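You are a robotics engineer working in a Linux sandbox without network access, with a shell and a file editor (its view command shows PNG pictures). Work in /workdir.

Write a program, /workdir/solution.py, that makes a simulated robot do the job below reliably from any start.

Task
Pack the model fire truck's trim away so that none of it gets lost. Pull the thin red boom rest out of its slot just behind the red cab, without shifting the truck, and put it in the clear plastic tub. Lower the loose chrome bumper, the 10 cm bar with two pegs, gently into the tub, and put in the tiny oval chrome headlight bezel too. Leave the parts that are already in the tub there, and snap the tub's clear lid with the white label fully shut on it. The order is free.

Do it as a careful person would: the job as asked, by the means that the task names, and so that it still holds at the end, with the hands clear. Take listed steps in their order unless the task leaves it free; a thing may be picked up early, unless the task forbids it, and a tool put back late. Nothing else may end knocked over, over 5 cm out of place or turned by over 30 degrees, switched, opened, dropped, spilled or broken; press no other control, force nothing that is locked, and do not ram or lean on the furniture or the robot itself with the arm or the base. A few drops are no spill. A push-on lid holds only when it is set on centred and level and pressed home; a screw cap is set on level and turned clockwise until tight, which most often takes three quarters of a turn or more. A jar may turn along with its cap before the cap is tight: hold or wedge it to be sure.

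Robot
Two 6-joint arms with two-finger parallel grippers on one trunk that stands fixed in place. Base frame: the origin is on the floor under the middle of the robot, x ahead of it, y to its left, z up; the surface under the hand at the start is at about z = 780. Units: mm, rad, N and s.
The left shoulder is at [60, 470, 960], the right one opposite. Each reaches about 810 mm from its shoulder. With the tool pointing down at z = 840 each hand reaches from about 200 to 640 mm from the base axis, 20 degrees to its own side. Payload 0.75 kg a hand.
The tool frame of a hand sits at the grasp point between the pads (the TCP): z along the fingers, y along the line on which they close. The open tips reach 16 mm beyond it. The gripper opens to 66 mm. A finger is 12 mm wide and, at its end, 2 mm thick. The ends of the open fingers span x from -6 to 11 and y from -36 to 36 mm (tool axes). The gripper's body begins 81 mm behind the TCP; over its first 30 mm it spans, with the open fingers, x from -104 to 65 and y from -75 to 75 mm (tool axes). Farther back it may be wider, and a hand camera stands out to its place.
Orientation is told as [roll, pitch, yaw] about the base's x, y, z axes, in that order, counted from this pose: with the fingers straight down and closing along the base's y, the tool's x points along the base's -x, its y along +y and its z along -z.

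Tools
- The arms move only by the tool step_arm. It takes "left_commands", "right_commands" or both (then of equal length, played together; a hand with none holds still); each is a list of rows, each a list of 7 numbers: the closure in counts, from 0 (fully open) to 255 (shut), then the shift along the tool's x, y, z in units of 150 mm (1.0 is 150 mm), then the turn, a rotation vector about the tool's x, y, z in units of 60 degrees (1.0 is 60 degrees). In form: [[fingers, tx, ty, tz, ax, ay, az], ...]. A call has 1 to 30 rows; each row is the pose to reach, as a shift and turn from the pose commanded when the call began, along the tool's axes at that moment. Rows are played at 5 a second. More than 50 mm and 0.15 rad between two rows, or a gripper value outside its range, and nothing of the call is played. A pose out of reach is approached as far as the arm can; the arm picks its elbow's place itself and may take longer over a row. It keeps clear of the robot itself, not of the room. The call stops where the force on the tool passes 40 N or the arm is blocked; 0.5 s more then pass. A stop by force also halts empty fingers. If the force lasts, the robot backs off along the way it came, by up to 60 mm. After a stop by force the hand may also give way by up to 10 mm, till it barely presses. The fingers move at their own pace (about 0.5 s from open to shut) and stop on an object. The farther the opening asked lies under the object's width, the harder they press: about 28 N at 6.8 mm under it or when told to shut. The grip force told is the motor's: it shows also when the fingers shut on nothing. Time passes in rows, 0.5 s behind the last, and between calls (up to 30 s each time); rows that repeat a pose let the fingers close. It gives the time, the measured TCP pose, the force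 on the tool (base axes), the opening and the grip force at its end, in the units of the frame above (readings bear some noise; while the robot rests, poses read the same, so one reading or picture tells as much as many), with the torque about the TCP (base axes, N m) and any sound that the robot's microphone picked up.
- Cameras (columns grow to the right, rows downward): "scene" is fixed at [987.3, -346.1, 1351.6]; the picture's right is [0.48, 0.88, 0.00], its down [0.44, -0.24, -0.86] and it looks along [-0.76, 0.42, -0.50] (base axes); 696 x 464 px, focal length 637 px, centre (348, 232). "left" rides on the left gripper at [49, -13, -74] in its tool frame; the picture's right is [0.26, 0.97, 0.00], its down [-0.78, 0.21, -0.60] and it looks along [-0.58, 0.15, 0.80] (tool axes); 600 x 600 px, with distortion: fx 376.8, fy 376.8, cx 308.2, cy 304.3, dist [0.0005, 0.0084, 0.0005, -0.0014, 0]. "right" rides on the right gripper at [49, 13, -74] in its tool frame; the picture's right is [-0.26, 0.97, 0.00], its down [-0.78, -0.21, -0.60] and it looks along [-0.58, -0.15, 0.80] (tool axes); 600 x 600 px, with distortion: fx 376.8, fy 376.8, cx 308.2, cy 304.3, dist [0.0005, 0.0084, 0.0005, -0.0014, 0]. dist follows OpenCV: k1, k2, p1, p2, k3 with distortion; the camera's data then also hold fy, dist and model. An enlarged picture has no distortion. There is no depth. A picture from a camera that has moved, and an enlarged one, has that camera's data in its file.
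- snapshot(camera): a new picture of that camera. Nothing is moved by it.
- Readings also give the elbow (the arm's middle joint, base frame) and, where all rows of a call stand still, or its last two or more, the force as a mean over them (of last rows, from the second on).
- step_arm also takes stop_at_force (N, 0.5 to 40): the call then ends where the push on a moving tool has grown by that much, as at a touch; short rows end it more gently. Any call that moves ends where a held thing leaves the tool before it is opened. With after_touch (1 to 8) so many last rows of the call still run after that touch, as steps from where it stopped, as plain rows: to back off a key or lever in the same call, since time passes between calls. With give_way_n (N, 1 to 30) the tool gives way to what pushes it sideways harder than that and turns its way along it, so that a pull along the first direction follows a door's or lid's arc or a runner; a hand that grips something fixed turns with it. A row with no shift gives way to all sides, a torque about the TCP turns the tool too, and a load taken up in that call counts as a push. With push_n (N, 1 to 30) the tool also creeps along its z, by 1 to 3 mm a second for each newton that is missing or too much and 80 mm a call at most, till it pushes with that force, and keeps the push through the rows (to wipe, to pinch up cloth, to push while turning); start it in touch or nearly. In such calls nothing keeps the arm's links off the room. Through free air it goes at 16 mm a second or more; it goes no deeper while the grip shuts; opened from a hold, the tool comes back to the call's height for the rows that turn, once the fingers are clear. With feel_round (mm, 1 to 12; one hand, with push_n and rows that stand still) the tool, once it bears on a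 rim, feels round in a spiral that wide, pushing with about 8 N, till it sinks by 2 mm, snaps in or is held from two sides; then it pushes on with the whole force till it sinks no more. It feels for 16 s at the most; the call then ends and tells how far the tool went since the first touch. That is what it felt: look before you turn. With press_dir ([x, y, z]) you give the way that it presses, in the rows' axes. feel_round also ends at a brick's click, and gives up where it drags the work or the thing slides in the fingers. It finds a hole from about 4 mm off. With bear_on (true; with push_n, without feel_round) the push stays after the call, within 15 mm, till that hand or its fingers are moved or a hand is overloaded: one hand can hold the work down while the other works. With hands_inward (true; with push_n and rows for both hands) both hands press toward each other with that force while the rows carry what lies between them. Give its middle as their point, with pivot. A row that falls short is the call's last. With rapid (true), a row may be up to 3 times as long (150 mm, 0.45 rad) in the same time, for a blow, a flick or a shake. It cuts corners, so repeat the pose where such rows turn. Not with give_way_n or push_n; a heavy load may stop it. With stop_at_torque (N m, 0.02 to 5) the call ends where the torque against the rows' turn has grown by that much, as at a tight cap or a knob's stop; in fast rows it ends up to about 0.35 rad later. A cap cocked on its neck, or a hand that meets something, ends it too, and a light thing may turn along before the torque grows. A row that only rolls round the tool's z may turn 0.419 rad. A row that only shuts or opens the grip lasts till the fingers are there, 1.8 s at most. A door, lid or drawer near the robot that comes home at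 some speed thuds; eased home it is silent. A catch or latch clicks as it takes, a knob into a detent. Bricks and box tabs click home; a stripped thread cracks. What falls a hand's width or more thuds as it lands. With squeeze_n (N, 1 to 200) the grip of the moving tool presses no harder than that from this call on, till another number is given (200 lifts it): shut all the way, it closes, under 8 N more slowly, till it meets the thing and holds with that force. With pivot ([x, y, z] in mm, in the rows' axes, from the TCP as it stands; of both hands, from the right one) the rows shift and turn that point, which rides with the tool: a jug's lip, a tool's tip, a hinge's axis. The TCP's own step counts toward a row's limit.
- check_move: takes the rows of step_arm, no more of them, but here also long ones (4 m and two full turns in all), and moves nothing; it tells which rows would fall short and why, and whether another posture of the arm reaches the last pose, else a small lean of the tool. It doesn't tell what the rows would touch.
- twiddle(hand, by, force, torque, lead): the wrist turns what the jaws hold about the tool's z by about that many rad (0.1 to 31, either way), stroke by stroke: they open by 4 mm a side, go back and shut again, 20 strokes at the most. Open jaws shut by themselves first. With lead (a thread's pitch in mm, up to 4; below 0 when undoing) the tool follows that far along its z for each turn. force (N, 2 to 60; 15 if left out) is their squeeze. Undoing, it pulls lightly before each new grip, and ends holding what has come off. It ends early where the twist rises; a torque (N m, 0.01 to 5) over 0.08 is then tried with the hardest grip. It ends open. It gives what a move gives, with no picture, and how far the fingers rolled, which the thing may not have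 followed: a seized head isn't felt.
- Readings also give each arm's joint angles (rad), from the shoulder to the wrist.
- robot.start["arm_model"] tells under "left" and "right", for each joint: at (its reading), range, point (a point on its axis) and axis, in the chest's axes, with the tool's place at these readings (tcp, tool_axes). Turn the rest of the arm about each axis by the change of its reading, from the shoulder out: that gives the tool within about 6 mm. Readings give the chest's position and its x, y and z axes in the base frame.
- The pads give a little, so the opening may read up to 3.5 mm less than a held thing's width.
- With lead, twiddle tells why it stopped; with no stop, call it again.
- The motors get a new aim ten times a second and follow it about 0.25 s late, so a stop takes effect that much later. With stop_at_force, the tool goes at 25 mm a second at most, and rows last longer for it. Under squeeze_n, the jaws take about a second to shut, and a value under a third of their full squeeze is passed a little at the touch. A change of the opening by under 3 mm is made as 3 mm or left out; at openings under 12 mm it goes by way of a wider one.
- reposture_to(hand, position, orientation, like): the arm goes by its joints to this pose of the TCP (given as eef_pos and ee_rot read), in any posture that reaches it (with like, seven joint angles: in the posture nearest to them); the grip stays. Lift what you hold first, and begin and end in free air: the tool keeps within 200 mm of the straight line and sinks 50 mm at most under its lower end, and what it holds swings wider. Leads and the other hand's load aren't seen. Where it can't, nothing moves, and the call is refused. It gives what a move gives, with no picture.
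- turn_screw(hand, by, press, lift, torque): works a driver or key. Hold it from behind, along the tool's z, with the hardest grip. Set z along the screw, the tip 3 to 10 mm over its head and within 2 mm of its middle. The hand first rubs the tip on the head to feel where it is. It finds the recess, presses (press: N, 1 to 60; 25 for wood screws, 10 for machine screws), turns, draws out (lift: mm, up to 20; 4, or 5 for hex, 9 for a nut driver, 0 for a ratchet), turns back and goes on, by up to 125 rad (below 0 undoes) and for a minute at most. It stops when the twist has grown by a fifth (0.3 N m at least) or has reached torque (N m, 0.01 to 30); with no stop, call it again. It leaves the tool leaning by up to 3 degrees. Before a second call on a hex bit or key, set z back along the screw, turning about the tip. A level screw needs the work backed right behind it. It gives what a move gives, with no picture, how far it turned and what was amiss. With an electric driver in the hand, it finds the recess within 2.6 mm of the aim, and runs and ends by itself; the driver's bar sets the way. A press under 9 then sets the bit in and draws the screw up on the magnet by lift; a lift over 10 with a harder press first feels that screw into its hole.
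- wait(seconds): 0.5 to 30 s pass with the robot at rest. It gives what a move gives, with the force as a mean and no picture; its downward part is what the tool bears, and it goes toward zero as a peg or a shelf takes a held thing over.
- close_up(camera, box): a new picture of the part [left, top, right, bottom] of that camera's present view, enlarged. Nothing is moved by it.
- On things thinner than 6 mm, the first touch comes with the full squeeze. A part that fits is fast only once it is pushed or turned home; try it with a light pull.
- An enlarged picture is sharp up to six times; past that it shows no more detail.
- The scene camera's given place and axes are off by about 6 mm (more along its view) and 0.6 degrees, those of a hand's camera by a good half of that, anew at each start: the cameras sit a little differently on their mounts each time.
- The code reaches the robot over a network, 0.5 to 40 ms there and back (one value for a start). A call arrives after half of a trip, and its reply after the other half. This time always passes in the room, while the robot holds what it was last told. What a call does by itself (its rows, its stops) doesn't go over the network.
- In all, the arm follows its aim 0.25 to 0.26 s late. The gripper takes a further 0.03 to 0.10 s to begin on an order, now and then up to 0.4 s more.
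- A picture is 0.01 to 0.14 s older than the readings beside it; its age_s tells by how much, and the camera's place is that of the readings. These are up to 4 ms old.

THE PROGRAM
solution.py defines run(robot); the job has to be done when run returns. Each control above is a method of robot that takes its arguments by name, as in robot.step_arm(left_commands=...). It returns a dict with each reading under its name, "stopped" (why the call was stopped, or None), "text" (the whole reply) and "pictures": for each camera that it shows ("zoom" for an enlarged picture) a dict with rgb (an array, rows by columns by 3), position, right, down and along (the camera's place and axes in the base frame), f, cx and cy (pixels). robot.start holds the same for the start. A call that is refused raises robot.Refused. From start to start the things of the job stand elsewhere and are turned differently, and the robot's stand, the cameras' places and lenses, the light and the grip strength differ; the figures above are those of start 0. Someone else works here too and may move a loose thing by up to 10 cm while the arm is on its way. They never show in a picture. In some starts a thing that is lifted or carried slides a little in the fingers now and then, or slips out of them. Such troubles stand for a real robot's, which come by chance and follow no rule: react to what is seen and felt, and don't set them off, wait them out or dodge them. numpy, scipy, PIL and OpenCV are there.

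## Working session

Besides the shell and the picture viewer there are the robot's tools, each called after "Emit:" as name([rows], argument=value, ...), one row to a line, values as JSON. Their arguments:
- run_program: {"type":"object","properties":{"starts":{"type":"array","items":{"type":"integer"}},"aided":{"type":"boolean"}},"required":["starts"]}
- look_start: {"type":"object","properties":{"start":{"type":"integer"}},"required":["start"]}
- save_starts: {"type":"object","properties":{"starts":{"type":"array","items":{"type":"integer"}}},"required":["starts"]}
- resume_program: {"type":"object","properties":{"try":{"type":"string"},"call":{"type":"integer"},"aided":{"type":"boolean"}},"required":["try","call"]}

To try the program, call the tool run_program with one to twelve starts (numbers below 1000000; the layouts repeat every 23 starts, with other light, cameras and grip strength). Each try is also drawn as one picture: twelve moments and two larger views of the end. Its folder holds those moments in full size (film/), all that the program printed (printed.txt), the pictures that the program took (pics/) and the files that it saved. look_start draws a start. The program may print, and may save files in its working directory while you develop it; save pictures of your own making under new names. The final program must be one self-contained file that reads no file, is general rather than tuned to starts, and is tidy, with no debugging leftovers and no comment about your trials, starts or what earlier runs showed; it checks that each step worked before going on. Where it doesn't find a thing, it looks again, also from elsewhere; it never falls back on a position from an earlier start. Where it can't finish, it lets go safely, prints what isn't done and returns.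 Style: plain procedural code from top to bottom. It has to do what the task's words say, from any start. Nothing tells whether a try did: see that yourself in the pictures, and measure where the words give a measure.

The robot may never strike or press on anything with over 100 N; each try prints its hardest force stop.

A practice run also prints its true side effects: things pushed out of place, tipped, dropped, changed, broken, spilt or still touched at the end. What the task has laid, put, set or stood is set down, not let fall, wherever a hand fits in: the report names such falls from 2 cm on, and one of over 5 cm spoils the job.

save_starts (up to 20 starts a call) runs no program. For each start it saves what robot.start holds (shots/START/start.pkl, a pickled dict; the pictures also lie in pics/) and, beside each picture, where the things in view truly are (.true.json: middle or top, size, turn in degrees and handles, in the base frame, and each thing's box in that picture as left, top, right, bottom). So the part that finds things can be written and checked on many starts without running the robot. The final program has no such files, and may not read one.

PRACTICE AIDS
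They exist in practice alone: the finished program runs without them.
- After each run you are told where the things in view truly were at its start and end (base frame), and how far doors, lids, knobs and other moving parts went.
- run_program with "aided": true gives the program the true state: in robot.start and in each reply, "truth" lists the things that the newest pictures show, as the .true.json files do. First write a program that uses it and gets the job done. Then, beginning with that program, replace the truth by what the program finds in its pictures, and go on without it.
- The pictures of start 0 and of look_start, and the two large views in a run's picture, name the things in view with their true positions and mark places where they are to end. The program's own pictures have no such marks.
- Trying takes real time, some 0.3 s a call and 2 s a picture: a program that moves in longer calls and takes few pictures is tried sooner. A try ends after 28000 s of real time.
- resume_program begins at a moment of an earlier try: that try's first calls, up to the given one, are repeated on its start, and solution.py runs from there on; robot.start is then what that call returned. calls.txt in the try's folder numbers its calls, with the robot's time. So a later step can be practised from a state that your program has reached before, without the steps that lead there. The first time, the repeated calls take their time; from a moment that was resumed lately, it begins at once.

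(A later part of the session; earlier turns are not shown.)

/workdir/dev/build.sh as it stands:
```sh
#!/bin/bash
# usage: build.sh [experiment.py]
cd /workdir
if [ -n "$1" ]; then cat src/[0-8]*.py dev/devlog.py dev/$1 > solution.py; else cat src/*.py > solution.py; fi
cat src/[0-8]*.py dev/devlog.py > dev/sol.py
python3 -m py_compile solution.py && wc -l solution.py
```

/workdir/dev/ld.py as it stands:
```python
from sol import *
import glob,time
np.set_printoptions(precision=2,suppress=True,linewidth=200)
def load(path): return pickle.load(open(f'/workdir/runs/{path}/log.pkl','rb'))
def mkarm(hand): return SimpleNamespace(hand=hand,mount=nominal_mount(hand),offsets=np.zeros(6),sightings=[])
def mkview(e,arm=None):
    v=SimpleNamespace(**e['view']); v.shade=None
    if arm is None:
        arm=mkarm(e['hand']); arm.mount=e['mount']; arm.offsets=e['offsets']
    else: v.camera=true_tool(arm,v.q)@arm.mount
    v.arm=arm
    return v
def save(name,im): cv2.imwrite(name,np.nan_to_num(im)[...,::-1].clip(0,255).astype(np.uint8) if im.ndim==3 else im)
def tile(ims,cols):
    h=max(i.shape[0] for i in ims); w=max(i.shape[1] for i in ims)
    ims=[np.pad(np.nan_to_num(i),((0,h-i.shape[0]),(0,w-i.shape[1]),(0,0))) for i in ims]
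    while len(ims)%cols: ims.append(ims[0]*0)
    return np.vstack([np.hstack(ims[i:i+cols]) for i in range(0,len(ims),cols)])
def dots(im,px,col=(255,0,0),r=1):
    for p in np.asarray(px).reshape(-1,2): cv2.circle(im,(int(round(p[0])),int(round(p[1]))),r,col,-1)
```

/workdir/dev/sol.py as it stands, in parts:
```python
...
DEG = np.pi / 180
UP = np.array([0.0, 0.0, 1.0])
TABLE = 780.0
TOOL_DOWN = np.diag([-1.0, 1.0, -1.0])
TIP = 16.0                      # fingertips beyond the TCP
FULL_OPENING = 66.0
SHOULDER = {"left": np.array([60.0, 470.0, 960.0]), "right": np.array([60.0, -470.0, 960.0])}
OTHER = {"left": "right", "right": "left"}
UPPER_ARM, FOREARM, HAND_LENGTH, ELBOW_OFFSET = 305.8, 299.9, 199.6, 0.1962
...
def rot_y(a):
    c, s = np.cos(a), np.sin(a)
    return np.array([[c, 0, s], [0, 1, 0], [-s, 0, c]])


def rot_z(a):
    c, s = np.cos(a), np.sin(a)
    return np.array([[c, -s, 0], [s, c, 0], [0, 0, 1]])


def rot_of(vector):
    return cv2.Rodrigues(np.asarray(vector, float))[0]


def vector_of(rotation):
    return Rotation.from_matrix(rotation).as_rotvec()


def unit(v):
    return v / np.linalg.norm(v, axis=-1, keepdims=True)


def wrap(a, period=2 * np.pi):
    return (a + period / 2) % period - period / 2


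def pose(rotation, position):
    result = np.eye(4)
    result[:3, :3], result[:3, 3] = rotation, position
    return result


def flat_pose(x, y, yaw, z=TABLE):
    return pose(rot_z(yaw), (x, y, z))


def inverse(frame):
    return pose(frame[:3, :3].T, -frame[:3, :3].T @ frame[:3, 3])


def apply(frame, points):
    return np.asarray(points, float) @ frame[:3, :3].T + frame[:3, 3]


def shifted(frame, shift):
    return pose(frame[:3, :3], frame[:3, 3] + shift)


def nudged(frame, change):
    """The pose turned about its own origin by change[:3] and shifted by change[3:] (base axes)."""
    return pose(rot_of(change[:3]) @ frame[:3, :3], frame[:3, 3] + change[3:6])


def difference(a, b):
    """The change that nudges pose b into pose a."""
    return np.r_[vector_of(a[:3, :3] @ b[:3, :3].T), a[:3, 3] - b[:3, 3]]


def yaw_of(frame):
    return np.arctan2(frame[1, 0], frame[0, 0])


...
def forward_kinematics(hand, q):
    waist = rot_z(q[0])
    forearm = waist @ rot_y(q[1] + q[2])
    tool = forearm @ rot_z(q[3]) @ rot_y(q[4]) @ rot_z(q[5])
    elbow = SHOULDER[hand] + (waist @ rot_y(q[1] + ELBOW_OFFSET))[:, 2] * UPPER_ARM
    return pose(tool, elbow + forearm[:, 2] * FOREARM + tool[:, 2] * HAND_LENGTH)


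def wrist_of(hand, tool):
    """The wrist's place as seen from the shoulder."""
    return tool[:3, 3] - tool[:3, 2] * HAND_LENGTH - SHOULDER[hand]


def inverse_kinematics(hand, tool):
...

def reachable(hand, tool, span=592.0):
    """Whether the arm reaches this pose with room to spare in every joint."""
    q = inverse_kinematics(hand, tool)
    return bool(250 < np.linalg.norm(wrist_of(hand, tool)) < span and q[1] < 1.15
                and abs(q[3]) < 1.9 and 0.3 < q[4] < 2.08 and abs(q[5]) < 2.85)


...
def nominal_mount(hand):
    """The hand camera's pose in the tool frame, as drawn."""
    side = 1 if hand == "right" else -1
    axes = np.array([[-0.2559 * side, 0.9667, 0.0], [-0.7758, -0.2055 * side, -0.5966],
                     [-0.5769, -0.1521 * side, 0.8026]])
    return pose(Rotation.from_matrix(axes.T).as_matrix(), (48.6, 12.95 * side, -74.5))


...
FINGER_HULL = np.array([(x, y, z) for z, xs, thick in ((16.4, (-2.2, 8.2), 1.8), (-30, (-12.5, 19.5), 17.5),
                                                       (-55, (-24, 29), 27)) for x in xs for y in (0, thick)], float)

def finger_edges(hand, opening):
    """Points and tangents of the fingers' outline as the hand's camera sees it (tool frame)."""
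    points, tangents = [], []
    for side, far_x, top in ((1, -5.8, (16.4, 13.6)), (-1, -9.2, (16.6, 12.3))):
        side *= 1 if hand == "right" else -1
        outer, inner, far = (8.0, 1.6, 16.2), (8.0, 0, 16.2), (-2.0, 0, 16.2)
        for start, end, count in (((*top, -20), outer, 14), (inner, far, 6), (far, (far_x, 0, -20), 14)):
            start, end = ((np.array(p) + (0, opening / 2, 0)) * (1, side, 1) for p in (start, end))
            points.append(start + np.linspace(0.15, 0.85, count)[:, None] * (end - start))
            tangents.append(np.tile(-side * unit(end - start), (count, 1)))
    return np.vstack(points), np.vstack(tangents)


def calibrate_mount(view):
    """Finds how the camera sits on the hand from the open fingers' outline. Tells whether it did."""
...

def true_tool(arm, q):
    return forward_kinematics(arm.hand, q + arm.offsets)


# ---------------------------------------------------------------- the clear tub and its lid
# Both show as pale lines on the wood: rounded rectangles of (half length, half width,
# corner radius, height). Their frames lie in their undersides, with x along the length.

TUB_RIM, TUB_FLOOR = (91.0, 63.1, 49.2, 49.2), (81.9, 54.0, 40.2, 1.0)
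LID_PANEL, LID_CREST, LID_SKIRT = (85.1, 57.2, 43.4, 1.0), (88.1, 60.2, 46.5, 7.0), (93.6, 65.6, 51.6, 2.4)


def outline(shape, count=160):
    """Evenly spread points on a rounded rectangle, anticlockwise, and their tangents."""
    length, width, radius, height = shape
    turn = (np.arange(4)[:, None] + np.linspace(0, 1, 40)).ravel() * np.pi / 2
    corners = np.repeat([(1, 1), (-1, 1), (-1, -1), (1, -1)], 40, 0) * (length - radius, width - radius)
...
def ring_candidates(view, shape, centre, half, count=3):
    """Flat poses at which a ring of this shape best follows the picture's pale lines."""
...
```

View /workdir/dev/m1.png

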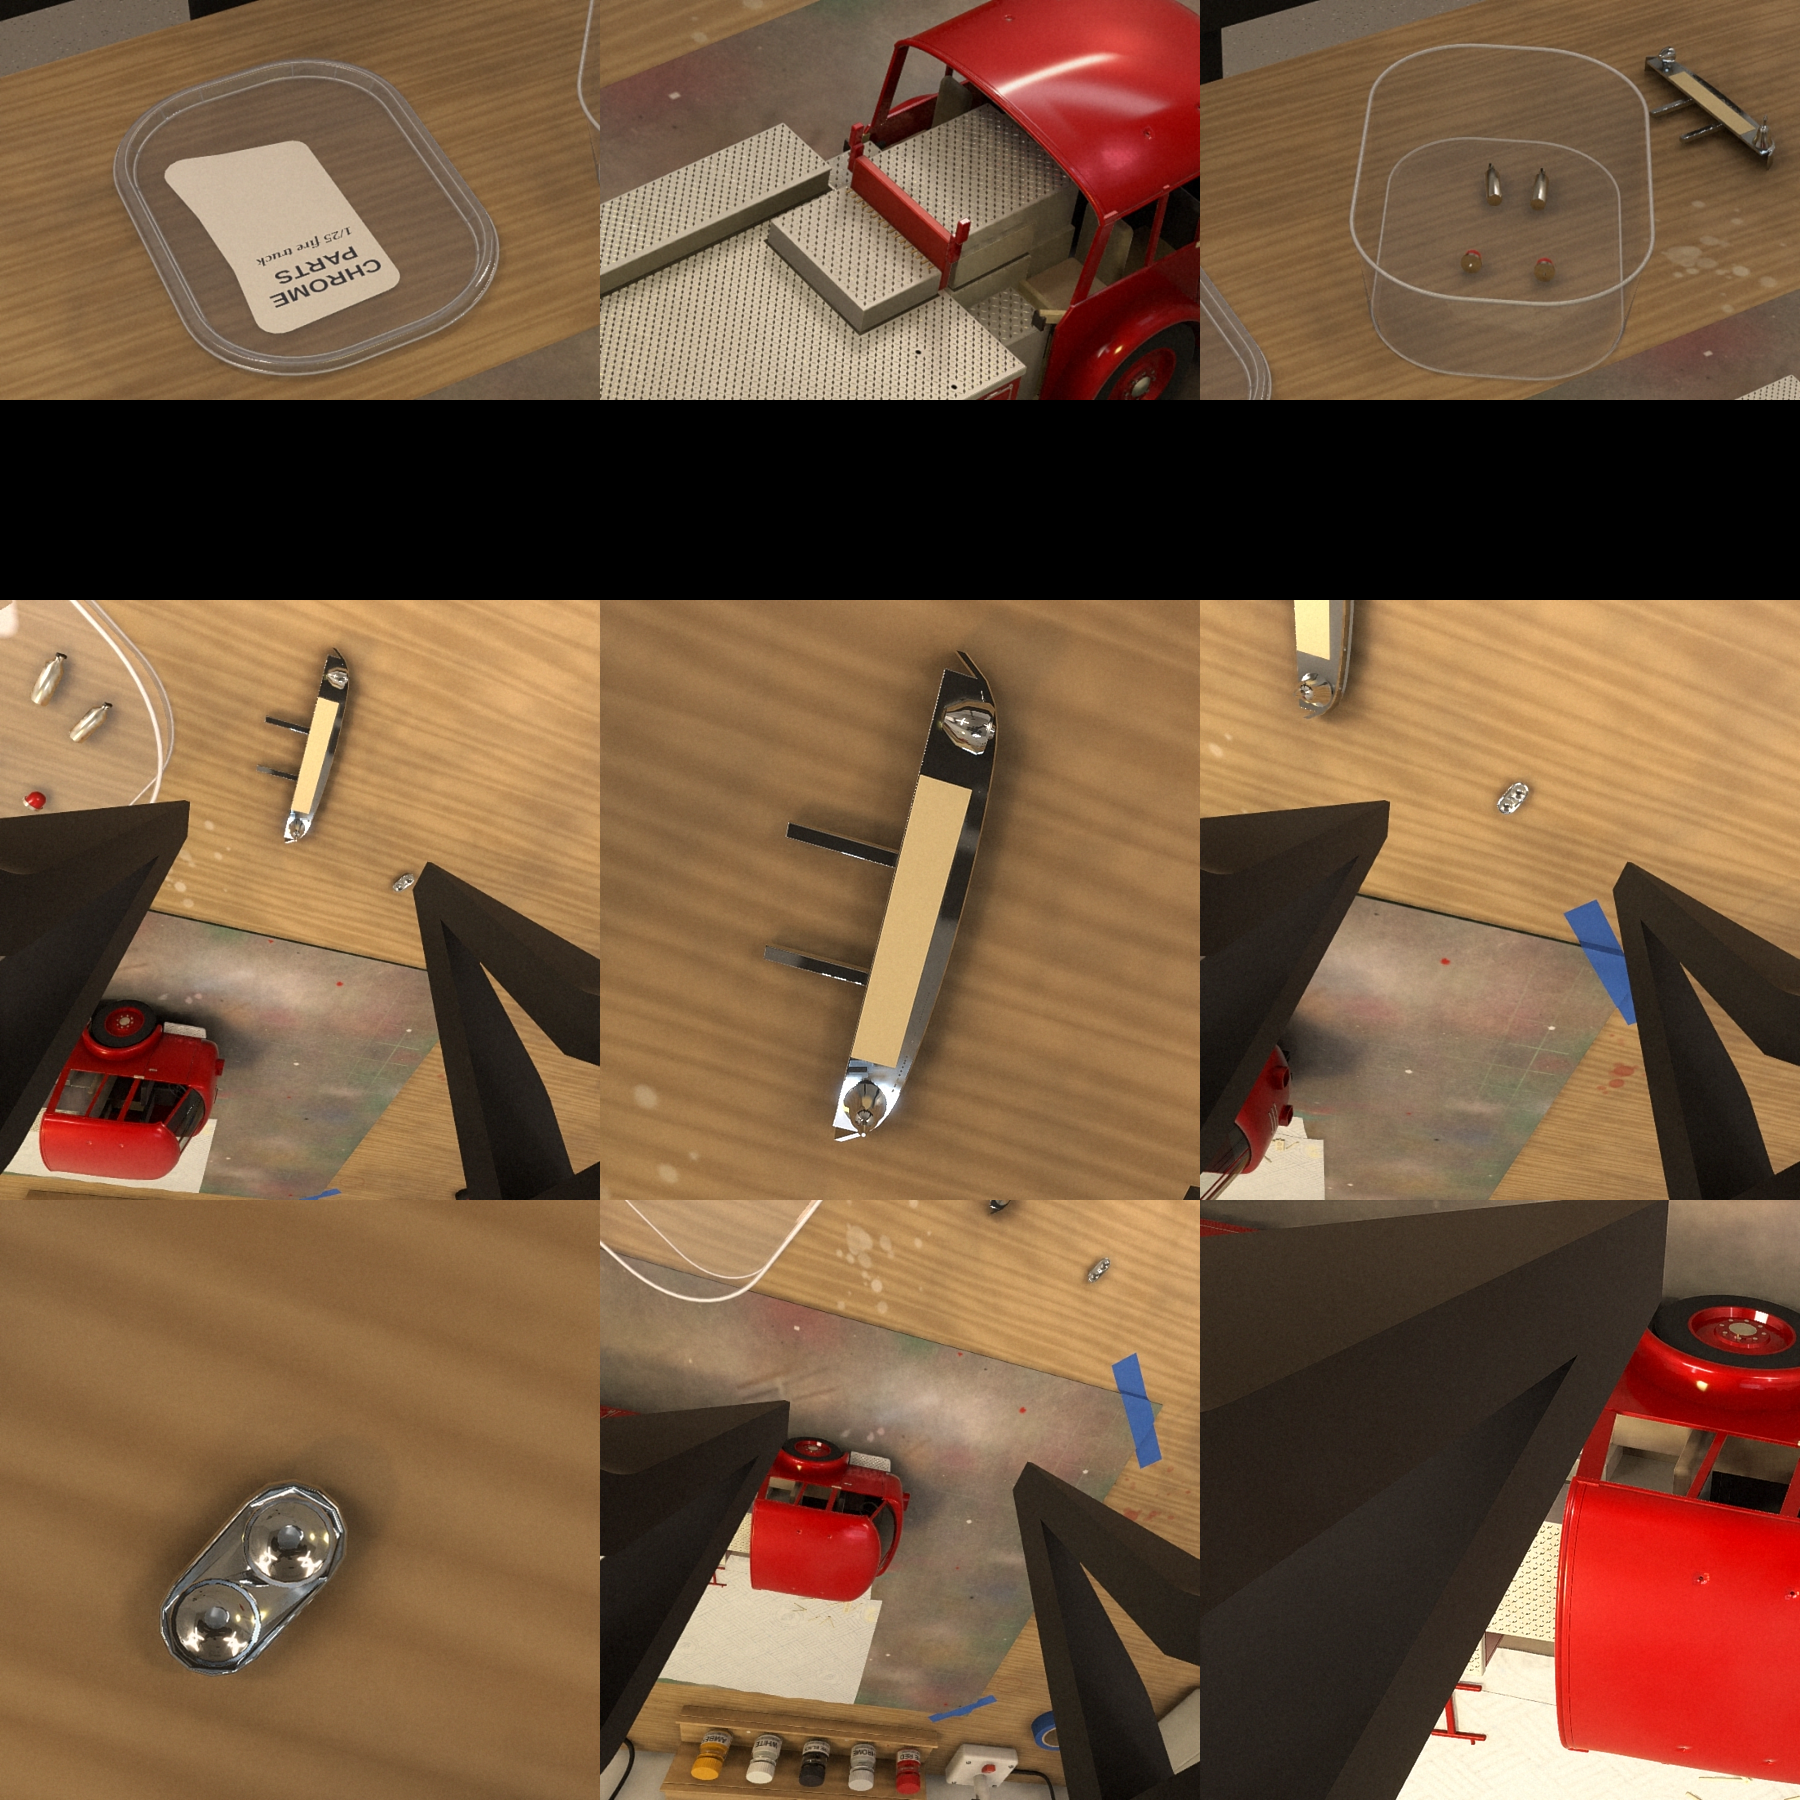

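```bash
cd /workdir/dev; cat t4.py | head -40; cat > t8.py <<'EOF'
from ld import *
D=[d for d in pickle.load(open('cal.pkl','rb')) if d['sup'].min()>.55]
keys=[(s,h) for s in [5,18,4,28] for h in ['left','right']]
def torque(h,q):
    # gravity torque proxies (N m) at each joint
    T=forward_kinematics(h,q); w=T[:3,3]-T[:3,2]*HAND_LENGTH
    W=rot_z(q[0]); el=SHOULDER[h]+(W@rot_y(q[1]+ELBOW_OFFSET))[:,2]*UPPER_ARM
    F=W@rot_y(q[1]+q[2]); R4=F@rot_z(q[3])
    ms=[(0.8,(SHOULDER[h]+el)/2,1),(0.75,(el+w)/2,2),(1.0,w+T[:3,2]*80,5)]
    ax=[(W[:,1],SHOULDER[h],1),(W[:,1],el,2),(F[:,2],w,3),(R4[:,1],w,4)]
    return np.array([sum(np.cross(p-o,(0,0,-9.81*m))@a for m,p,k in ms if k>=j)/1000 for a,o,j in ax])
for d in D: d['tq']=torque(d['h'],d['q']); d['true']=d['obj']@inverse(d['seen'])@inverse(d['mount']); d['i']=keys.index((d['s'],d['h']))
def run(per,com,f,name):
    def res(z,raw=False):
        c=z[:com]; o=[difference(d['true'],f(d,z[com+per*d['i']:com+per*(d['i']+1)],c))*np.r_[[1/DEG]*3,1,1,1] for d in D]
        o=np.array(o)
        return o if raw else np.r_[(o/[.2,.2,.2,.7,.7,.7]).ravel(),z*.1]
    z=least_squares(res,np.zeros(com+8*per),loss='soft_l1',max_nfev=12).x
    e=res(z,True); print(name,'mad',np.median(np.abs(e),0)*1.48,'com',z[:com]); 
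    if per>6: print(z[com:].reshape(8,-1))
FK=forward_kinematics
run(6,0,lambda d,p,c:FK(d['h'],d['q']+p*DEG),'offs')
run(6,4,lambda d,p,c:FK(d['h'],d['q']+p*DEG+np.r_[0,c*d['tq'],0]*DEG),'offs+flex')
run(6,9,lambda d,p,c:shifted(FK(d['h'],d['q']+p*DEG),c[:3]*(1,1 if d['h']=='left' else -1,1))@pose(rot_of(c[3:6]*DEG),c[6:9]),'offs+common geom')
run(9,10,lambda d,p,c:shifted(FK(d['h'],d['q']+p[:6]*DEG+np.r_[0,c[6:10]*d['tq'],0]*DEG),p[6:9])@pose(rot_of(c[:3]*DEG),c[3:6]),'offs+base+common geom+flex')
EOF
time python3 t8.py
```

```text
from ld import *
out=[]
for s in [5,18,4,28]:
    L=load(f'007_start{s}'); T=L[0]
    for h in ['left','right']:
        M=[e for e in L if e['tag']=='move' and e['hand']==h]
        lag=np.array([e['aim']-e['q'] for e in M if e['k']==0])*1e3; w=np.array([e['w'] for e in M if e['k']==0])
        print(s,h,'band',np.array([(lag[w[:,j]>0,j].mean()-lag[w[:,j]<0,j].mean())/2 for j in range(6)]),'mid',np.array([(lag[w[:,j]>0,j].mean()+lag[w[:,j]<0,j].mean())/2 for j in range(6)]),'sd',np.array([lag[w[:,j]>0,j].std() for j in range(6)]),'err by try',np.array([np.mean([np.linalg.norm(e['err'][3:]) for e in M if e['k']==k]) for k in range(4)]))
        arm=mkarm(h); V=[e for e in L if e['tag'] in('tub','lid') and e['hand']==h]
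        ms=[]
        for e in V[:6]:
            a=mkarm(h); v=mkview(e,a); ok=calibrate_mount(v)
            if ok: ms.append(np.r_[apply(inverse(a.mount),(3,0,16)),difference(a.mount,nominal_mount(h))[:3]/DEG]); arm.mount=a.mount
        print('   mount',len(ms),np.mean(ms,0),np.std(ms,0))
        bad=[]
        for e in V:
            v=mkview(e,arm); tp=T[e['tag']]; t0=time.time()
            cands=ring_candidates(v,TUB_RIM if e['tag']=='tub' else LID_CREST,tp[:3,3],(200,250),2); t1=time.time()
            fits=[(fit_tub if e['tag']=='tub' else fit_lid)(v,c) for c in cands]
            f=max(fits,key=lambda f:f.support.sum())
            bad.append(np.round(f.support.min(),2))
            if abs(wrap(yaw_of(f.pose)))>np.pi/2: f.pose=f.pose@pose(rot_z(np.pi),(0,0,0))
            out.append(dict(s=s,h=h,q=v.q,qr=e['qread'],way=e['way'],seen=inverse(v.camera)@f.pose,obj=tp,name=e['tag'],sup=f.support,mount=arm.mount,info=f.information))
        print('   support',np.array(bad),round(t1-t0,2),round(time.time()-t1,2))
pickle.dump(out,open('cal.pkl','wb'))
offs mad [0.26 0.29 0.13 0.7  0.58 0.58] com []
offs+flex mad [0.27 0.31 0.13 0.68 0.59 0.39] com [-0.02 -0.08  0.14 -0.1 ]
offs+common geom mad [0.25 0.26 0.12 0.56 0.49 0.52] com [-1.79 -1.26 -4.74 -0.08 -0.12 -1.32  0.54 -0.03 -1.85]
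offs+base+common geom+flex mad [0.23 0.28 0.11 0.45 0.44 0.41] com [-0.06 -0.14 -1.23  0.5  -0.07 -0.51 -0.03 -0.06 -0.05 -0.09]
[[ 1.25 -0.09  0.44 -2.68  0.    2.53 -1.76  0.01 -1.58]
 [-0.09 -0.11  0.61  0.75 -0.83 -3.67 -0.68 -1.34 -0.8 ]
 [ 1.33  0.04  0.48 -2.63  0.33  2.91 -1.56  0.54 -1.32]
 [-1.14 -0.26  0.49  4.37 -0.86 -1.01 -0.65 -2.58 -1.02]
 [-0.22  0.44  0.35  1.08 -1.4  -2.03 -4.13 -0.88 -0.87]
 [ 0.72  1.06 -0.73 -3.14  1.98  0.95  1.65  3.26 -0.71]
 [ 1.17 -0.02  0.37 -2.84  0.06  2.67 -0.89  0.83 -1.79]
 [-0.1  -0.2   0.69  0.75 -0.84 -3.58 -0.72 -0.81 -1.53]]
real	0m28.046s
user	0m31.807s
sys	0m0.115s
```

```bash
cd /workdir; python3 - <<'EOF'
import re
p='src/10_geom.py'; s=open(p).read()
s=s.replace('''def vector_of(rotation):
    return Rotation.from_matrix(rotation).as_rotvec()
''','''def vector_of(rotation):
    axis = (rotation - rotation.T)[(2, 0, 1), (1, 2, 0)] / 2
    sine = np.linalg.norm(axis)
    return axis * np.arctan2(sine, (np.trace(rotation) - 1) / 2) / max(sine, 1e-12)
''')
s=s[:s.index('def reachable')]+'''def true_tool(arm, q):
    """Where the tool is at these joint readings; arm.errors holds the joints' offsets and the shoulder's shift."""
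    return shifted(forward_kinematics(arm.hand, q + arm.errors[:6]), arm.errors[6:])


def joints_for(arm, tool):
    return inverse_kinematics(arm.hand, shifted(tool, -arm.errors[6:])) - arm.errors[:6]


def reachable(arm, tool, span=590.0):
    """Whether the arm reaches this pose with room to spare in every joint."""
    q = joints_for(arm, tool)
    read = np.linalg.norm(wrist_of(arm.hand, forward_kinematics(arm.hand, q)))
    return bool(250 < np.linalg.norm(wrist_of(arm.hand, tool)) < 602 and read < span and q[1] < 1.15
                and abs(q[3]) < 1.9 and 0.3 < q[4] < 2.08 and abs(q[5]) < 2.85)
'''
open(p,'w').write(s)
p='src/25_hand.py'; s=open(p).read()
s=s[:s.index('def true_tool')].rstrip()+'\n'
s=s.replace('''

def finger_edges''','''
BODY = np.array([(x, y, z) for x in np.linspace(-104, 65, 8) for y in np.linspace(-75, 75, 7) for z in (-81, -111)])


def hand_points(opening):
    """Points on the outside of the fingers and of the gripper's body (tool frame)."""
    tip, middle, root = FINGER_HULL.reshape(3, 4, 3)
    rings = ([tip + share * (middle - tip) for share in np.linspace(0, 1, 13)]
             + [middle + share * (root - middle) for share in (0.25, 0.5, 0.75, 1.0)])
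    finger = np.vstack(rings) + (0, opening / 2, 0)
    return np.vstack([finger, finger * (1, -1, 1), BODY])


def finger_edges''',1)
open(p,'w').write(s)
EOF
cat > src/40_move.py <<'EOF'


# ---------------------------------------------------------------- moving

# Friction makes each joint trail its aim by about this much, against the way it last went.
FRICTION_LAG = np.array([1.8, 16.5, 6.0, 1.0, 3.0, 3.0]) * 1e-3
SAG = np.array([0.0, 9.0, 0.0, 2.0, 1.0, -1.0]) * 1e-3
WORTH_MOVING = np.array([0.6, 0.9, 1.2, 2.0, 2.0, 4.0]) * 1e-3


def new_arm(robot, hand):
    arm = SimpleNamespace(robot=robot, hand=hand, mount=nominal_mount(hand), mount_known=False,
                          errors=np.zeros(9), way=np.zeros(6), grip=0.0)
    take_readings(arm, robot.start)
    arm.aim = forward_kinematics(hand, arm.q)
    return arm


def take_readings(arm, reply):
    turn = Rotation.from_euler("xyz", reply[arm.hand + "_ee_rot"]).as_matrix()
    arm.q = inverse_kinematics(arm.hand, pose(turn @ TOOL_DOWN, reply[arm.hand + "_eef_pos"]))
    arm.opening = float(reply[arm.hand + "_grip_width"])
    arm.force = np.array(reply[arm.hand + "_wrist_force"], float)
    arm.reply = reply


def tool_now(arm):
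    return true_tool(arm, arm.q)


def play(arm, aims, **options):
    """Sends the arm's aim through these poses in one call. Gives the reason for a stop, if any."""
    rows = []
    for aim in aims:
        step = inverse(arm.aim) @ aim
        rows.append([arm.grip, *(step[:3, 3] / 150).tolist(), *(vector_of(step[:3, :3]) / (60 * DEG)).tolist()])
    reply = arm.robot.step_arm(**{arm.hand + "_commands": rows}, **options)
    take_readings(arm, reply)
    arm.aim = aims[-1]
    if reply["stopped"]:
        arm.way = np.zeros(6)
        arm.aim = forward_kinematics(arm.hand, arm.q - SAG)
    return reply["stopped"]


def joint_path(arm, q, goal, step):
    """Joint readings from q along a straight line of the TCP; the wrist rolls the way its range allows."""
    start, last = true_tool(arm, q), joints_for(arm, goal)
    shift = goal[:3, 3] - start[:3, 3]
    count = int(np.ceil(max(np.linalg.norm(shift) / step, np.abs(last - q).max() / (step / 250), 1)))
    path = []
    for share in np.arange(1, count + 1) / count:
        pointing = unit((1 - share) * start[:3, 2] + share * goal[:3, 2])
        across = unit(np.cross((1, 0, 0) if abs(pointing[0]) < 0.8 else (0, 1, 0), pointing))
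        between = joints_for(arm, pose(np.c_[np.cross(across, pointing), across, pointing], start[:3, 3] + share * shift))
        path.append(np.r_[between[:5], q[5] + share * (last[5] - q[5])])
    return path


def move(arm, *goals, step=35.0, rest=1, **options):
    """Moves the TCP straight through true poses at `step` mm a row, leading each joint by its friction."""
    path = [arm.q]
    for goal in goals:
        path += joint_path(arm, path[-1], goal, step)
    at, lead = arm.q, inverse_kinematics(arm.hand, arm.aim) - arm.q
    aims = [arm.aim]
    for q in path[1:]:
        going = np.abs(q - at) > np.where(np.sign(q - at) == arm.way, 0, WORTH_MOVING)
        way = np.where(going, np.sign(q - at), arm.way)
        lead += (way - arm.way) * FRICTION_LAG
        at, arm.way = np.where(going, q, at), way
        last = aims[-1]
        change = difference(forward_kinematics(arm.hand, at + lead), last)
        pieces = int(max(np.linalg.norm(change[:3]) / 0.14, np.linalg.norm(change[3:]) / 47)) + 1
        aims += [nudged(last, change * k / pieces) for k in range(1, pieces + 1)]
    aims = aims[1:] + aims[-1:] * rest
    for first in range(0, len(aims), 21):
        stopped = play(arm, aims[first:first + 21], **options)
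        if stopped:
            return stopped
    return None


def move_exactly(arm, goal, step=35.0, within=0.8, tries=5):
    """Moves to a pose and corrects until the TCP reads that near it. Tells whether it came near."""
    aim = goal
    for _ in range(tries):
        if move(arm, aim, step=step):
            return False
        error = difference(goal, tool_now(arm))
        if np.linalg.norm(error[3:]) < within:
            break
        aim = goal if np.linalg.norm(error[:3]) > DEG else shifted(tool_now(arm), error[3:])
    return bool(np.linalg.norm(error[3:]) < within + 2)


def set_fingers(arm, opening, rows=4, **options):
    arm.grip = float(np.clip(255 * (1 - opening / FULL_OPENING), 0, 255))
    play(arm, [arm.aim] * rows, **options)


def park(arm):
    """Takes the hand up and out of the other's way."""
    now = tool_now(arm)
    raised = shifted(now, (0, 0, max(0.0, CRUISING - now[2, 3])))
    move(arm, raised, pose(TOOL_DOWN, (330, SHOULDER[arm.hand][1], 1020)))


def snapshot(arm):
    view = view_of(arm, arm.robot.snapshot(camera=arm.hand)["pictures"][arm.hand])
    if not arm.mount_known and arm.opening > FULL_OPENING - 2:
        arm.mount_known = calibrate_mount(view)
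    return view


def tool_looking_at(arm, target, distance, yaw, slant, pixel=(0.0, -0.3)):
    """The tool pose whose camera sees the target from that far, slanted from straight down.

    The target shows at `pixel` (in focal lengths from the centre), clear of the fingers."""
    sight = arm.mount[:3, :3] @ unit(np.array([*pixel, 1.0]))
    rotation = rot_z(yaw) @ rot_y(np.arctan2(-sight[0], sight[2]) - slant) @ TOOL_DOWN
    return pose(rotation, target - rotation @ (arm.mount[:3, 3] + distance * sight))


def bearing(arm, point):
    return np.arctan2(*(point[:2] - SHOULDER[arm.hand][:2])[::-1])


def viewpoint(arm, target, distance, yaw=0.0, slant=15 * DEG, lowest=CRUISING - TIP):
    """A pose within reach, with the whole hand above `lowest`, that shows the target about as wished; or None."""
    wishes = [(abs(turn) / 40 + abs(lean) / 15 + farther / 40, turn * DEG, lean * DEG, farther)
              for turn in range(-180, 180, 20) for lean in (-10, 0, 10, 20, 30) for farther in (0, 25, 50, 90)]
    for _, turn, lean, farther in sorted(wishes):
        tool = tool_looking_at(arm, target, distance + farther, yaw + turn, slant + lean)
        if (tool[0, 3] > 250 and tool[2, 2] < -0.75 and reachable(arm, tool, 580)
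                and apply(tool, hand_points(FULL_OPENING))[:, 2].min() > lowest):
            return tool
    return None
EOF
sed -i 's/^TABLE = 780.0/TABLE = 780.0\nCRUISING = 930.0                # height of the TCP at which the hand clears all that is on the table/' src/10_geom.py
cat > src/50_calib.py <<'EOF'


# ---------------------------------------------------------------- finding the tub and the lid

def seek_ring(view, name, centre, half=(150, 150)):
    """The fit of the tub or the lid on the table round this place, or None."""
    shape, fit = (TUB_RIM, fit_tub) if name == "tub" else (LID_CREST, fit_lid)
    fits = [fit(view, guess) for guess in ring_candidates(view, shape, centre, half)]
    best = max(fits, key=lambda f: f.support.min())
    if best.support.min() > 0.3:
        best = max(best, fit(view, best.pose, reach=4.0), key=lambda f: f.support.min())
    return best if best.support.min() > 0.5 and best.in_view > 0.4 else None


def levelled(frame, z=TABLE):
    return flat_pose(frame[0, 3], frame[1, 3], yaw_of(frame), z)


# ---------------------------------------------------------------- calibration
# The joints read a few degrees off. The tub and the lid lie level on the table and look the
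# same from everywhere, which gives those errors away.

ERROR_SPREAD = np.r_[np.array([1.0, 1.0, 1.0, 3.0, 2.0, 3.0]) * DEG, 2.0, 2.0, 2.0]


def sighting_of(view, name, fit):
    model = np.diag([0.25 * DEG, 0.25 * DEG, 0.15 * DEG, 0.6, 0.6, 0.5]) ** 2
    spread = model + np.linalg.inv(fit.information + 1e-3 * np.eye(6))
    return SimpleNamespace(hand=view.arm.hand, q=view.q, name=name, weight=np.linalg.cholesky(np.linalg.inv(spread)).T,
                           seen=inverse(true_tool(view.arm, view.q)) @ fit.pose)


def solve_errors(sightings, spells):
    """Fits both arms' errors and one resting place for each spell; spells[i] names that of sighting i."""
    names = sorted(set(spells))

    def errors_in(values):
        return {"left": values[:9] * ERROR_SPREAD, "right": values[9:18] * ERROR_SPREAD}

    def placed(s, errors):
        return true_tool(SimpleNamespace(hand=s.hand, errors=errors[s.hand]), s.q) @ s.seen

    def misfit(values):
        errors, places = errors_in(values), dict(zip(names, values[18:].reshape(-1, 3)))
        rows = []
        for s, spell in zip(sightings, spells):
            frame, (x, y, yaw) = placed(s, errors), places[spell]
            rows.append(s.weight @ (-frame[1, 2], frame[0, 2], wrap(yaw_of(frame) - yaw, np.pi), *(frame[:3, 3] - (x, y, TABLE))))
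        return np.r_[np.ravel(rows), values[:18]]

    firsts = [placed(sightings[spells.index(name)], errors_in(np.zeros(18))) for name in names]
    values = np.r_[np.zeros(18), np.ravel([(f[0, 3], f[1, 3], yaw_of(f)) for f in firsts])]
    for loss, scale in (("soft_l1", 4.0), ("cauchy", 2.5)):
        result = least_squares(misfit, values, loss=loss, f_scale=scale, x_scale="jac", max_nfev=15, ftol=1e-3)
        values = result.x
    return SimpleNamespace(errors=errors_in(values), cost=result.cost,
                           agrees=np.linalg.norm(result.fun[:-18].reshape(-1, 6), axis=1) < 5.0)


def fit_errors(sightings):
    """The best account of the sightings, allowing that a thing was moved between two of them."""
    best = solve_errors(sightings, [(s.name, 0) for s in sightings])
    if best.agrees.mean() < 0.9:
        for cut, moved in enumerate(sightings):
            if any(s.name == moved.name for s in sightings[:cut]):
                other = solve_errors(sightings, [(s.name, int(s.name == moved.name and i >= cut)) for i, s in enumerate(sightings)])
                other.cost += 8.0
                best = min(best, other, key=lambda account: account.cost)
    return best


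def note_rings(world, view, centre, half):
    """Notes the tub and the lid where this picture shows them. Gives the names of those seen."""
    seen = []
    for name in ("tub", "lid"):
        fit = seek_ring(view, name, centre, half)
        if fit:
            seen.append(name)
            world.places[name] = levelled(fit.pose)
            if view.arm.mount_known and fit.in_view > 0.6:
                world.sightings.append(sighting_of(view, name, fit))
    return seen


def look_from(world, arm, tool):
    """Clears the other hand away, moves to this pose and takes a picture."""
    other = world.arms[OTHER[arm.hand]]
    if abs(tool_now(other)[1, 3] - SHOULDER[other.hand][1]) > 60:
        park(other)
    now = tool_now(arm)
    raised = [shifted(now, (0, 0, min(CRUISING, tool[2, 3]) - now[2, 3]))] if now[2, 3] < min(CRUISING, tool[2, 3]) - 15 else []
    move(arm, *raised, tool, rest=2)
    return snapshot(arm)


def survey(world, yaw=0.0, x=370.0):
    """Pictures of the whole table top in front of the robot."""
    views = []
    for hand, side in (("left", 1), ("right", -1)):
        for y in (360, 200, 40):
            target = np.array([x, side * y, TABLE])
            tool = viewpoint(world.arms[hand], target, 340, yaw, 10 * DEG)
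            if tool is not None:
                views.append(look_from(world, world.arms[hand], tool))
                note_rings(world, views[-1], target, (190, 260))
    return views


def calibrate(world):
    """Looks at the tub and the lid from all round with both hands. Tells whether the arms' errors are known."""
    for first_turn in (0, 30, -30):
        for arm in world.arms.values():
            for turn, slant, distance in ((-110, 10, 240), (-50, 42, 270), (0, 5, 240), (50, 42, 270), (110, 10, 240)):
                nearest = min(world.places, key=lambda name: abs(world.places[name][1, 3] - SHOULDER[arm.hand][1]))
                target = world.places[nearest if slant > 20 or turn == 0 else "tub"][:3, 3] + 15 * UP
                tool = viewpoint(arm, target, distance, bearing(arm, target) + (first_turn + turn) * DEG, slant * DEG)
                if tool is not None:
                    note_rings(world, look_from(world, arm, tool), target, (210, 260))
        if not world.sightings:
            continue
        account = fit_errors(world.sightings)
        trusted = [s for s, agrees in zip(world.sightings, account.agrees) if agrees]
        if account.agrees.mean() > 0.7 and all(sum(s.hand == hand for s in trusted) >= 4 for hand in world.arms):
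            for hand, arm in world.arms.items():
                arm.errors = account.errors[hand]
            for s in trusted:
                world.places[s.name] = levelled(true_tool(world.arms[s.hand], s.q) @ s.seen)
            return True
    return False
EOF
cat > dev/devlog.py <<'EOF'


import pickle,time
np.set_printoptions(precision=1,suppress=True,linewidth=200)
LOG=[]
def keep(tag,**kw): LOG.append(dict(tag=tag,**kw))
def keep_view(tag,v,**kw):
    keep(tag,view={k:x for k,x in vars(v).items() if k not in('arm','shade')},hand=v.arm.hand,mount=v.arm.mount.copy(),errors=v.arm.errors.copy(),**kw)
def dump(): pickle.dump(LOG,open('log.pkl','wb'))
def truth_of(reply):
    return {t['name']:t for t in reply.get('truth',[])}
def truth_pose(t,z=TABLE,quarter=np.pi/2): return flat_pose(t['centre'][0],t['centre'][1],t['yaw']*DEG+quarter,z)
def err6(a,b): return difference(a,b)*np.r_[[1/DEG]*3,1,1,1]
def xyy(f): return np.r_[f[:3,3],yaw_of(f)/DEG]
TAG=['']; TRUTH={}
_view_of=view_of
def view_of(arm,picture):
    v=_view_of(arm,picture); keep_view(TAG[0],v,n=len(LOG)); return v
class Spy:
    def __init__(s,r): s.r=r; s.start=r.start; s.Refused=r.Refused; TRUTH.update(truth_of(r.start)); s.n=0
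    def __getattr__(s,k):
        f=getattr(s.r,k)
        def g(**kw):
            x=f(**kw); s.n+=1
            if isinstance(x,dict):
                TRUTH.update(truth_of(x))
                if k=='step_arm':
                    extra=[l for l in x['text'].split('\n') if any(w in l.lower() for w in('sound','reach','click','thud','short','slid','heard'))]
                    if x['stopped'] or extra: print('   [call',s.n,'stopped',x['stopped'],extra,']')
            return x
        return g
def new_world(robot): return SimpleNamespace(robot=robot,arms={h:new_arm(robot,h) for h in SHOULDER},places={},sightings=[])
def state(w):
    return dict(places=w.places,arms={h:{k:v for k,v in vars(a).items() if k not in('robot','reply')} for h,a in w.arms.items()},truth=dict(TRUTH))
def save_state(w,name='state.pkl'): pickle.dump(state(w),open(name,'wb'))
def restore(robot,path):
    w=new_world(robot); s=pickle.load(open(path,'rb')); w.places=s['places']
    for k,v in s['truth'].items(): TRUTH.setdefault(k,v)
    for h,a in w.arms.items(): vars(a).update(s['arms'][h])
    return w
EOF
cat > dev/exp_a.py <<'EOF'
def run(robot):
    robot=Spy(robot); w=new_world(robot)
    try:
        TAG[0]='survey'; t=time.time(); views=survey(w); print('survey',len(views),{k:xyy(v) for k,v in w.places.items()},len(w.sightings),robot.n)
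        TAG[0]='cal'; ok=calibrate(w); print('cal',ok,len(w.sightings),robot.n,time.process_time())
        for h,a in w.arms.items(): print(h,a.errors[:6]/DEG,a.errors[6:])
        for k,n in(('tub','parts tub'),('lid','tub lid')): print(k,xyy(w.places[k]),TRUTH[n]['centre'],TRUTH[n]['yaw']+90)
        acc=fit_errors(w.sightings); print([s.hand[0]+s.name[0] for s in w.sightings],acc.agrees*1,acc.cost)
        keep('sightings',s=w.sightings)
        for a in w.arms.values(): park(a)
        print('calls',robot.n)
        save_state(w)
    finally:
        keep('state',**state(w)); dump()
EOF
cat > dev/ld.py <<'EOF'
from sol import *
import glob,time
np.set_printoptions(precision=2,suppress=True,linewidth=200)
def load(path): return pickle.load(open(f'/workdir/runs/{path}/log.pkl','rb'))
def mkarm(hand): return SimpleNamespace(hand=hand,mount=nominal_mount(hand),errors=np.zeros(9),mount_known=True)
def mkview(e,arm=None):
    v=SimpleNamespace(**e['view']); v.shade=None
    if arm is None:
        arm=mkarm(e['hand']); arm.mount=e['mount']; arm.errors=e['errors']
    v.camera=true_tool(arm,v.q)@arm.mount
    v.arm=arm
    return v
def loadrun(path):
    L=load(path); S=[e for e in L if e['tag']=='state'][-1]
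    arms={h:SimpleNamespace(**a) for h,a in S['arms'].items()}
    V=[]
    for e in L:
        if 'view' in e: v=mkview(e,arms[e['hand']]); v.tag=e['tag']; V.append(v)
    return SimpleNamespace(L=L,S=S,arms=arms,V=V,truth=S['truth'],places=S['places'])
def save(name,im): cv2.imwrite(name,np.nan_to_num(im)[...,::-1].clip(0,255).astype(np.uint8) if im.ndim==3 else im)
def tile(ims,cols,size=None):
    if size: ims=[cv2.resize(np.nan_to_num(i),(size,int(size*i.shape[0]/i.shape[1])),interpolation=cv2.INTER_AREA) for i in ims]
    ims=[np.dstack([i]*3) if i.ndim==2 else i for i in ims]
    h=max(i.shape[0] for i in ims); w=max(i.shape[1] for i in ims)
    ims=[np.pad(np.nan_to_num(i),((0,h-i.shape[0]),(0,w-i.shape[1]),(0,0))) for i in ims]
    while len(ims)%cols: ims.append(ims[0]*0)
    return np.vstack([np.hstack(ims[i:i+cols]) for i in range(0,len(ims),cols)])
def dots(im,px,col=(255,0,0),r=1):
    for p in np.asarray(px).reshape(-1,2): cv2.circle(im,(int(round(p[0])),int(round(p[1]))),r,col,-1)
def text(im,s,at=(4,16),col=(255,255,0),sc=.5): cv2.putText(im,s,at,0,sc,col,1,cv2.LINE_AA)
EOF
dev/build.sh exp_a.py
```

```text
743 solution.py
```

Emit:
run_program(starts=[0,10], aided=true)

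```text
start 0: the program ran to its end; ended at 90 s after 40 calls; force stops 0; side effects: none; picture: runs/009_start0/film.png
truly, at the start (base frame, mm): boom rest middle [638.0, 53.0, 854.0], turned -89.0 degrees; parts tub middle [414.0, 41.0, 805.0], turned -124.0 degrees; chrome bumper middle [376.0, 179.0, 792.0], turned -89.0 degrees; headlight bezel middle [433.0, 264.0, 782.0], turned -26.0 degrees; roof beacon middle [419.0, 23.0, 786.0], turned -128.0 degrees; tub lid middle [380.0, -150.0, 783.0], turned -90.0 degrees; model extinguisher middle [376.0, 61.0, 785.0], turned -118.0 degrees; roof beacon middle [439.0, 48.0, 786.0], turned -128.0 degrees; model extinguisher middle [389.0, 78.0, 785.0], turned -128.0 degrees; model fire truck middle [640.0, -49.0, 824.0], turned -89.0 degrees; rear left wheel middle [608.0, -175.0, 804.0], turned to -0.0 degrees (shut 0.0, open 360.0); front left wheel middle [595.0, 104.0, 804.0], turned to -0.0 degrees (shut 0.0, open 360.0); truck cab middle [637.0, 128.0, 841.0], turned -89.0 degrees; front right wheel middle [679.0, 106.0, 804.0], turned to -0.0 degrees (shut 0.0, open 360.0)
truly, at the end (base frame, mm): boom rest middle [638.0, 53.0, 854.0], turned -89.0 degrees; parts tub middle [414.0, 41.0, 805.0], turned -124.0 degrees; chrome bumper middle [376.0, 179.0, 792.0], turned -89.0 degrees; headlight bezel middle [433.0, 264.0, 782.0], turned -26.0 degrees; wax tin middle [555.0, -480.0, 787.0], turned -90.0 degrees; cement brush middle [545.0, -661.0, 783.0], turned -92.0 degrees; dusting brush middle [507.0, -684.0, 785.0], turned -89.0 degrees; wide paint brush middle [580.0, -662.0, 784.0], turned -86.0 degrees; tub lid middle [380.0, -150.0, 783.0], turned -90.0 degrees;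 fine paint brush middle [612.0, -661.0, 783.0], turned -89.0 degrees; mixing cup middle [670.0, -570.0, 801.0], turned -90.0 degrees
truly, parts that move: rear left wheel turns from 0 (shut) to 360 (open) degrees: -0 at the start, -0 to -0 on the way, -0 at the end; front left wheel turns from 0 (shut) to 360 (open) degrees: -0 at the start, -0 to -0 on the way, -0 at the end; front right wheel turns from 0 (shut) to 360 (open) degrees: -0 at the start, -0 to -0 on the way, -0 at the end; clothes peg leg turns from 0 (shut) to 14 (open) degrees: -0 at the start, -0 to -0 on the way, -0 at the end; clothes peg leg turns from 0 (shut) to 14 (open) degrees: -0 at the start, -0 to -0 on the way, -0 at the end; clothes peg leg turns from 0 (shut) to 14 (open) degrees: -0 at the start, -0 to -0 on the way, -0 at the end
survey 6 {'tub': array([383.1,  51.9, 780. , 147.1]), 'lid': array([ 353. , -139.1,  780. ,    1.5])} 4 14
cal True 16 37 12.193112203
left [ 0.8 -0.3  0.4 -1.6  1.8  0.6] [ 0.4 -0.7 -1. ]
right [ 2.8  0.   0.3 -6.7 -0.3  3.3] [-0.4  0.7 -0.3]
tub [409.4  39.9 780.  145.8] [414.0, 41.0, 805.0] -34.0
lid [ 375.  -152.3  780.     0. ] [380.0, -150.0, 783.0] 0.0
['lt', 'rl', 'rt', 'rl', 'lt', 'lt', 'll', 'lt', 'lt', 'lt', 'rt', 'rl', 'rl', 'rl', 'rl', 'rt'] [1 1 1 1 1 1 1 0 1 1 1 1 1 1 0 1] 77.34418330294538
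calls 40

start 10: the program ran to its end; ended at 68 s after 37 calls; force stops 0; side effects: none; picture: runs/009_start10/film.png
truly, at the start (base frame, mm): boom rest middle [638.0, -146.0, 854.0], turned -89.0 degrees; parts tub middle [392.0, -156.0, 805.0], turned 169.0 degrees; chrome bumper middle [384.0, 14.0, 792.0], turned -144.0 degrees; headlight bezel middle [285.0, 72.0, 782.0], turned 128.0 degrees; model extinguisher middle [395.0, -113.0, 785.0], turned 175.0 degrees; model extinguisher middle [416.0, -119.0, 785.0], turned 165.0 degrees; roof beacon middle [377.0, -168.0, 786.0], turned 165.0 degrees; tub lid middle [380.0, -350.0, 783.0], turned -90.0 degrees; roof beacon middle [408.0, -176.0, 786.0], turned 165.0 degrees; truck cab middle [637.0, -72.0, 841.0], turned -89.0 degrees; front left wheel middle [595.0, -96.0, 804.0], turned to -0.0 degrees (shut 0.0, open 360.0); magnifier head middle [651.0, 68.0, 1254.0], turned to -0.0 degrees (shut -15.0, open 60.0); front right wheel middle [679.0, -94.0, 804.0], turned to -0.0 degrees (shut 0.0, open 360.0); rear left wheel middle [608.0, -375.0, 804.0], turned to -0.0 degrees (shut 0.0, open 360.0); model fire truck middle [640.0, -249.0, 824.0], turned -89.0 degrees
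truly, at the end (base frame, mm): boom rest middle [638.0, -146.0, 854.0], turned -89.0 degrees; parts tub middle [392.0, -156.0, 805.0], turned 169.0 degrees; chrome bumper middle [384.0, 14.0, 792.0], turned -144.0 degrees; headlight bezel middle [285.0, 72.0, 782.0], turned 128.0 degrees; tub lid middle [380.0, -350.0, 783.0], turned -90.0 degrees; rear left wheel middle [608.0, -375.0, 804.0], turned to -0.0 degrees (shut 0.0, open 360.0); roof beacon middle [408.0, -176.0, 786.0], turned 165.0 degrees; roof beacon middle [377.0, -168.0, 786.0], turned 165.0 degrees; wax tin middle [555.0, -680.0, 787.0], turned -90.0 degrees; model extinguisher middle [416.0, -119.0, 785.0], turned 165.0 degrees; model extinguisher middle [395.0, -113.0, 785.0], turned 175.0 degrees
truly, parts that move: front left wheel turns from 0 (shut) to 360 (open) degrees: -0 at the start, -0 to -0 on the way, -0 at the end; magnifier head turns from -15 (shut) to 60 (open) degrees: -0 at the start, -0 to -0 on the way, -0 at the end; front right wheel turns from 0 (shut) to 360 (open) degrees: -0 at the start, -0 to -0 on the way, -0 at the end; rear left wheel turns from 0 (shut) to 360 (open) degrees: -0 at the start, -0 to -0 on the way, -0 at the end; clothes peg leg turns from 0 (shut) to 14 (open) degrees: -0 at the start, -0 to -0 on the way, -0 at the end; clothes peg leg turns from 0 (shut) to 14 (open) degrees: -0 at the start, -0 to -0 on the way, -0 at the end; clothes peg leg turns from 0 (shut) to 14 (open) degrees: -0 at the start, -0 to -0 on the way, -0 at the end; clothes peg leg turns from 0 (shut) to 14 (open) degrees: -0 at the start, -0 to -0 on the way, -0 at the end
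survey 6 {'lid': array([ 377.6, -355.6,  780. ,    1.1]), 'tub': array([ 393.1, -165.5,  780. ,   80.5])} 4 14
cal True 17 34 7.711634602
left [ 0.8 -0.1 -0.3 -2.1  0.2  2.4] [ 0.3  2.3 -2.5]
right [ 0.6 -0.1 -0.  -0.4 -1.7  1.4] [-0.3 -2.3 -1.2]
tub [ 394.8 -155.9  780.    79.6] [392.0, -156.0, 805.0] 259.0
lid [ 384.1 -349.7  780.     0.3] [380.0, -350.0, 783.0] 0.0
['rl', 'rt', 'rl', 'rt', 'lt', 'll', 'lt', 'll', 'lt', 'lt', 'rt', 'rl', 'rl', 'rl', 'rt', 'rl', 'rt'] [1 1 1 1 1 1 1 0 1 1 1 1 1 1 1 1 1] 22.222090942642623
calls 37
```

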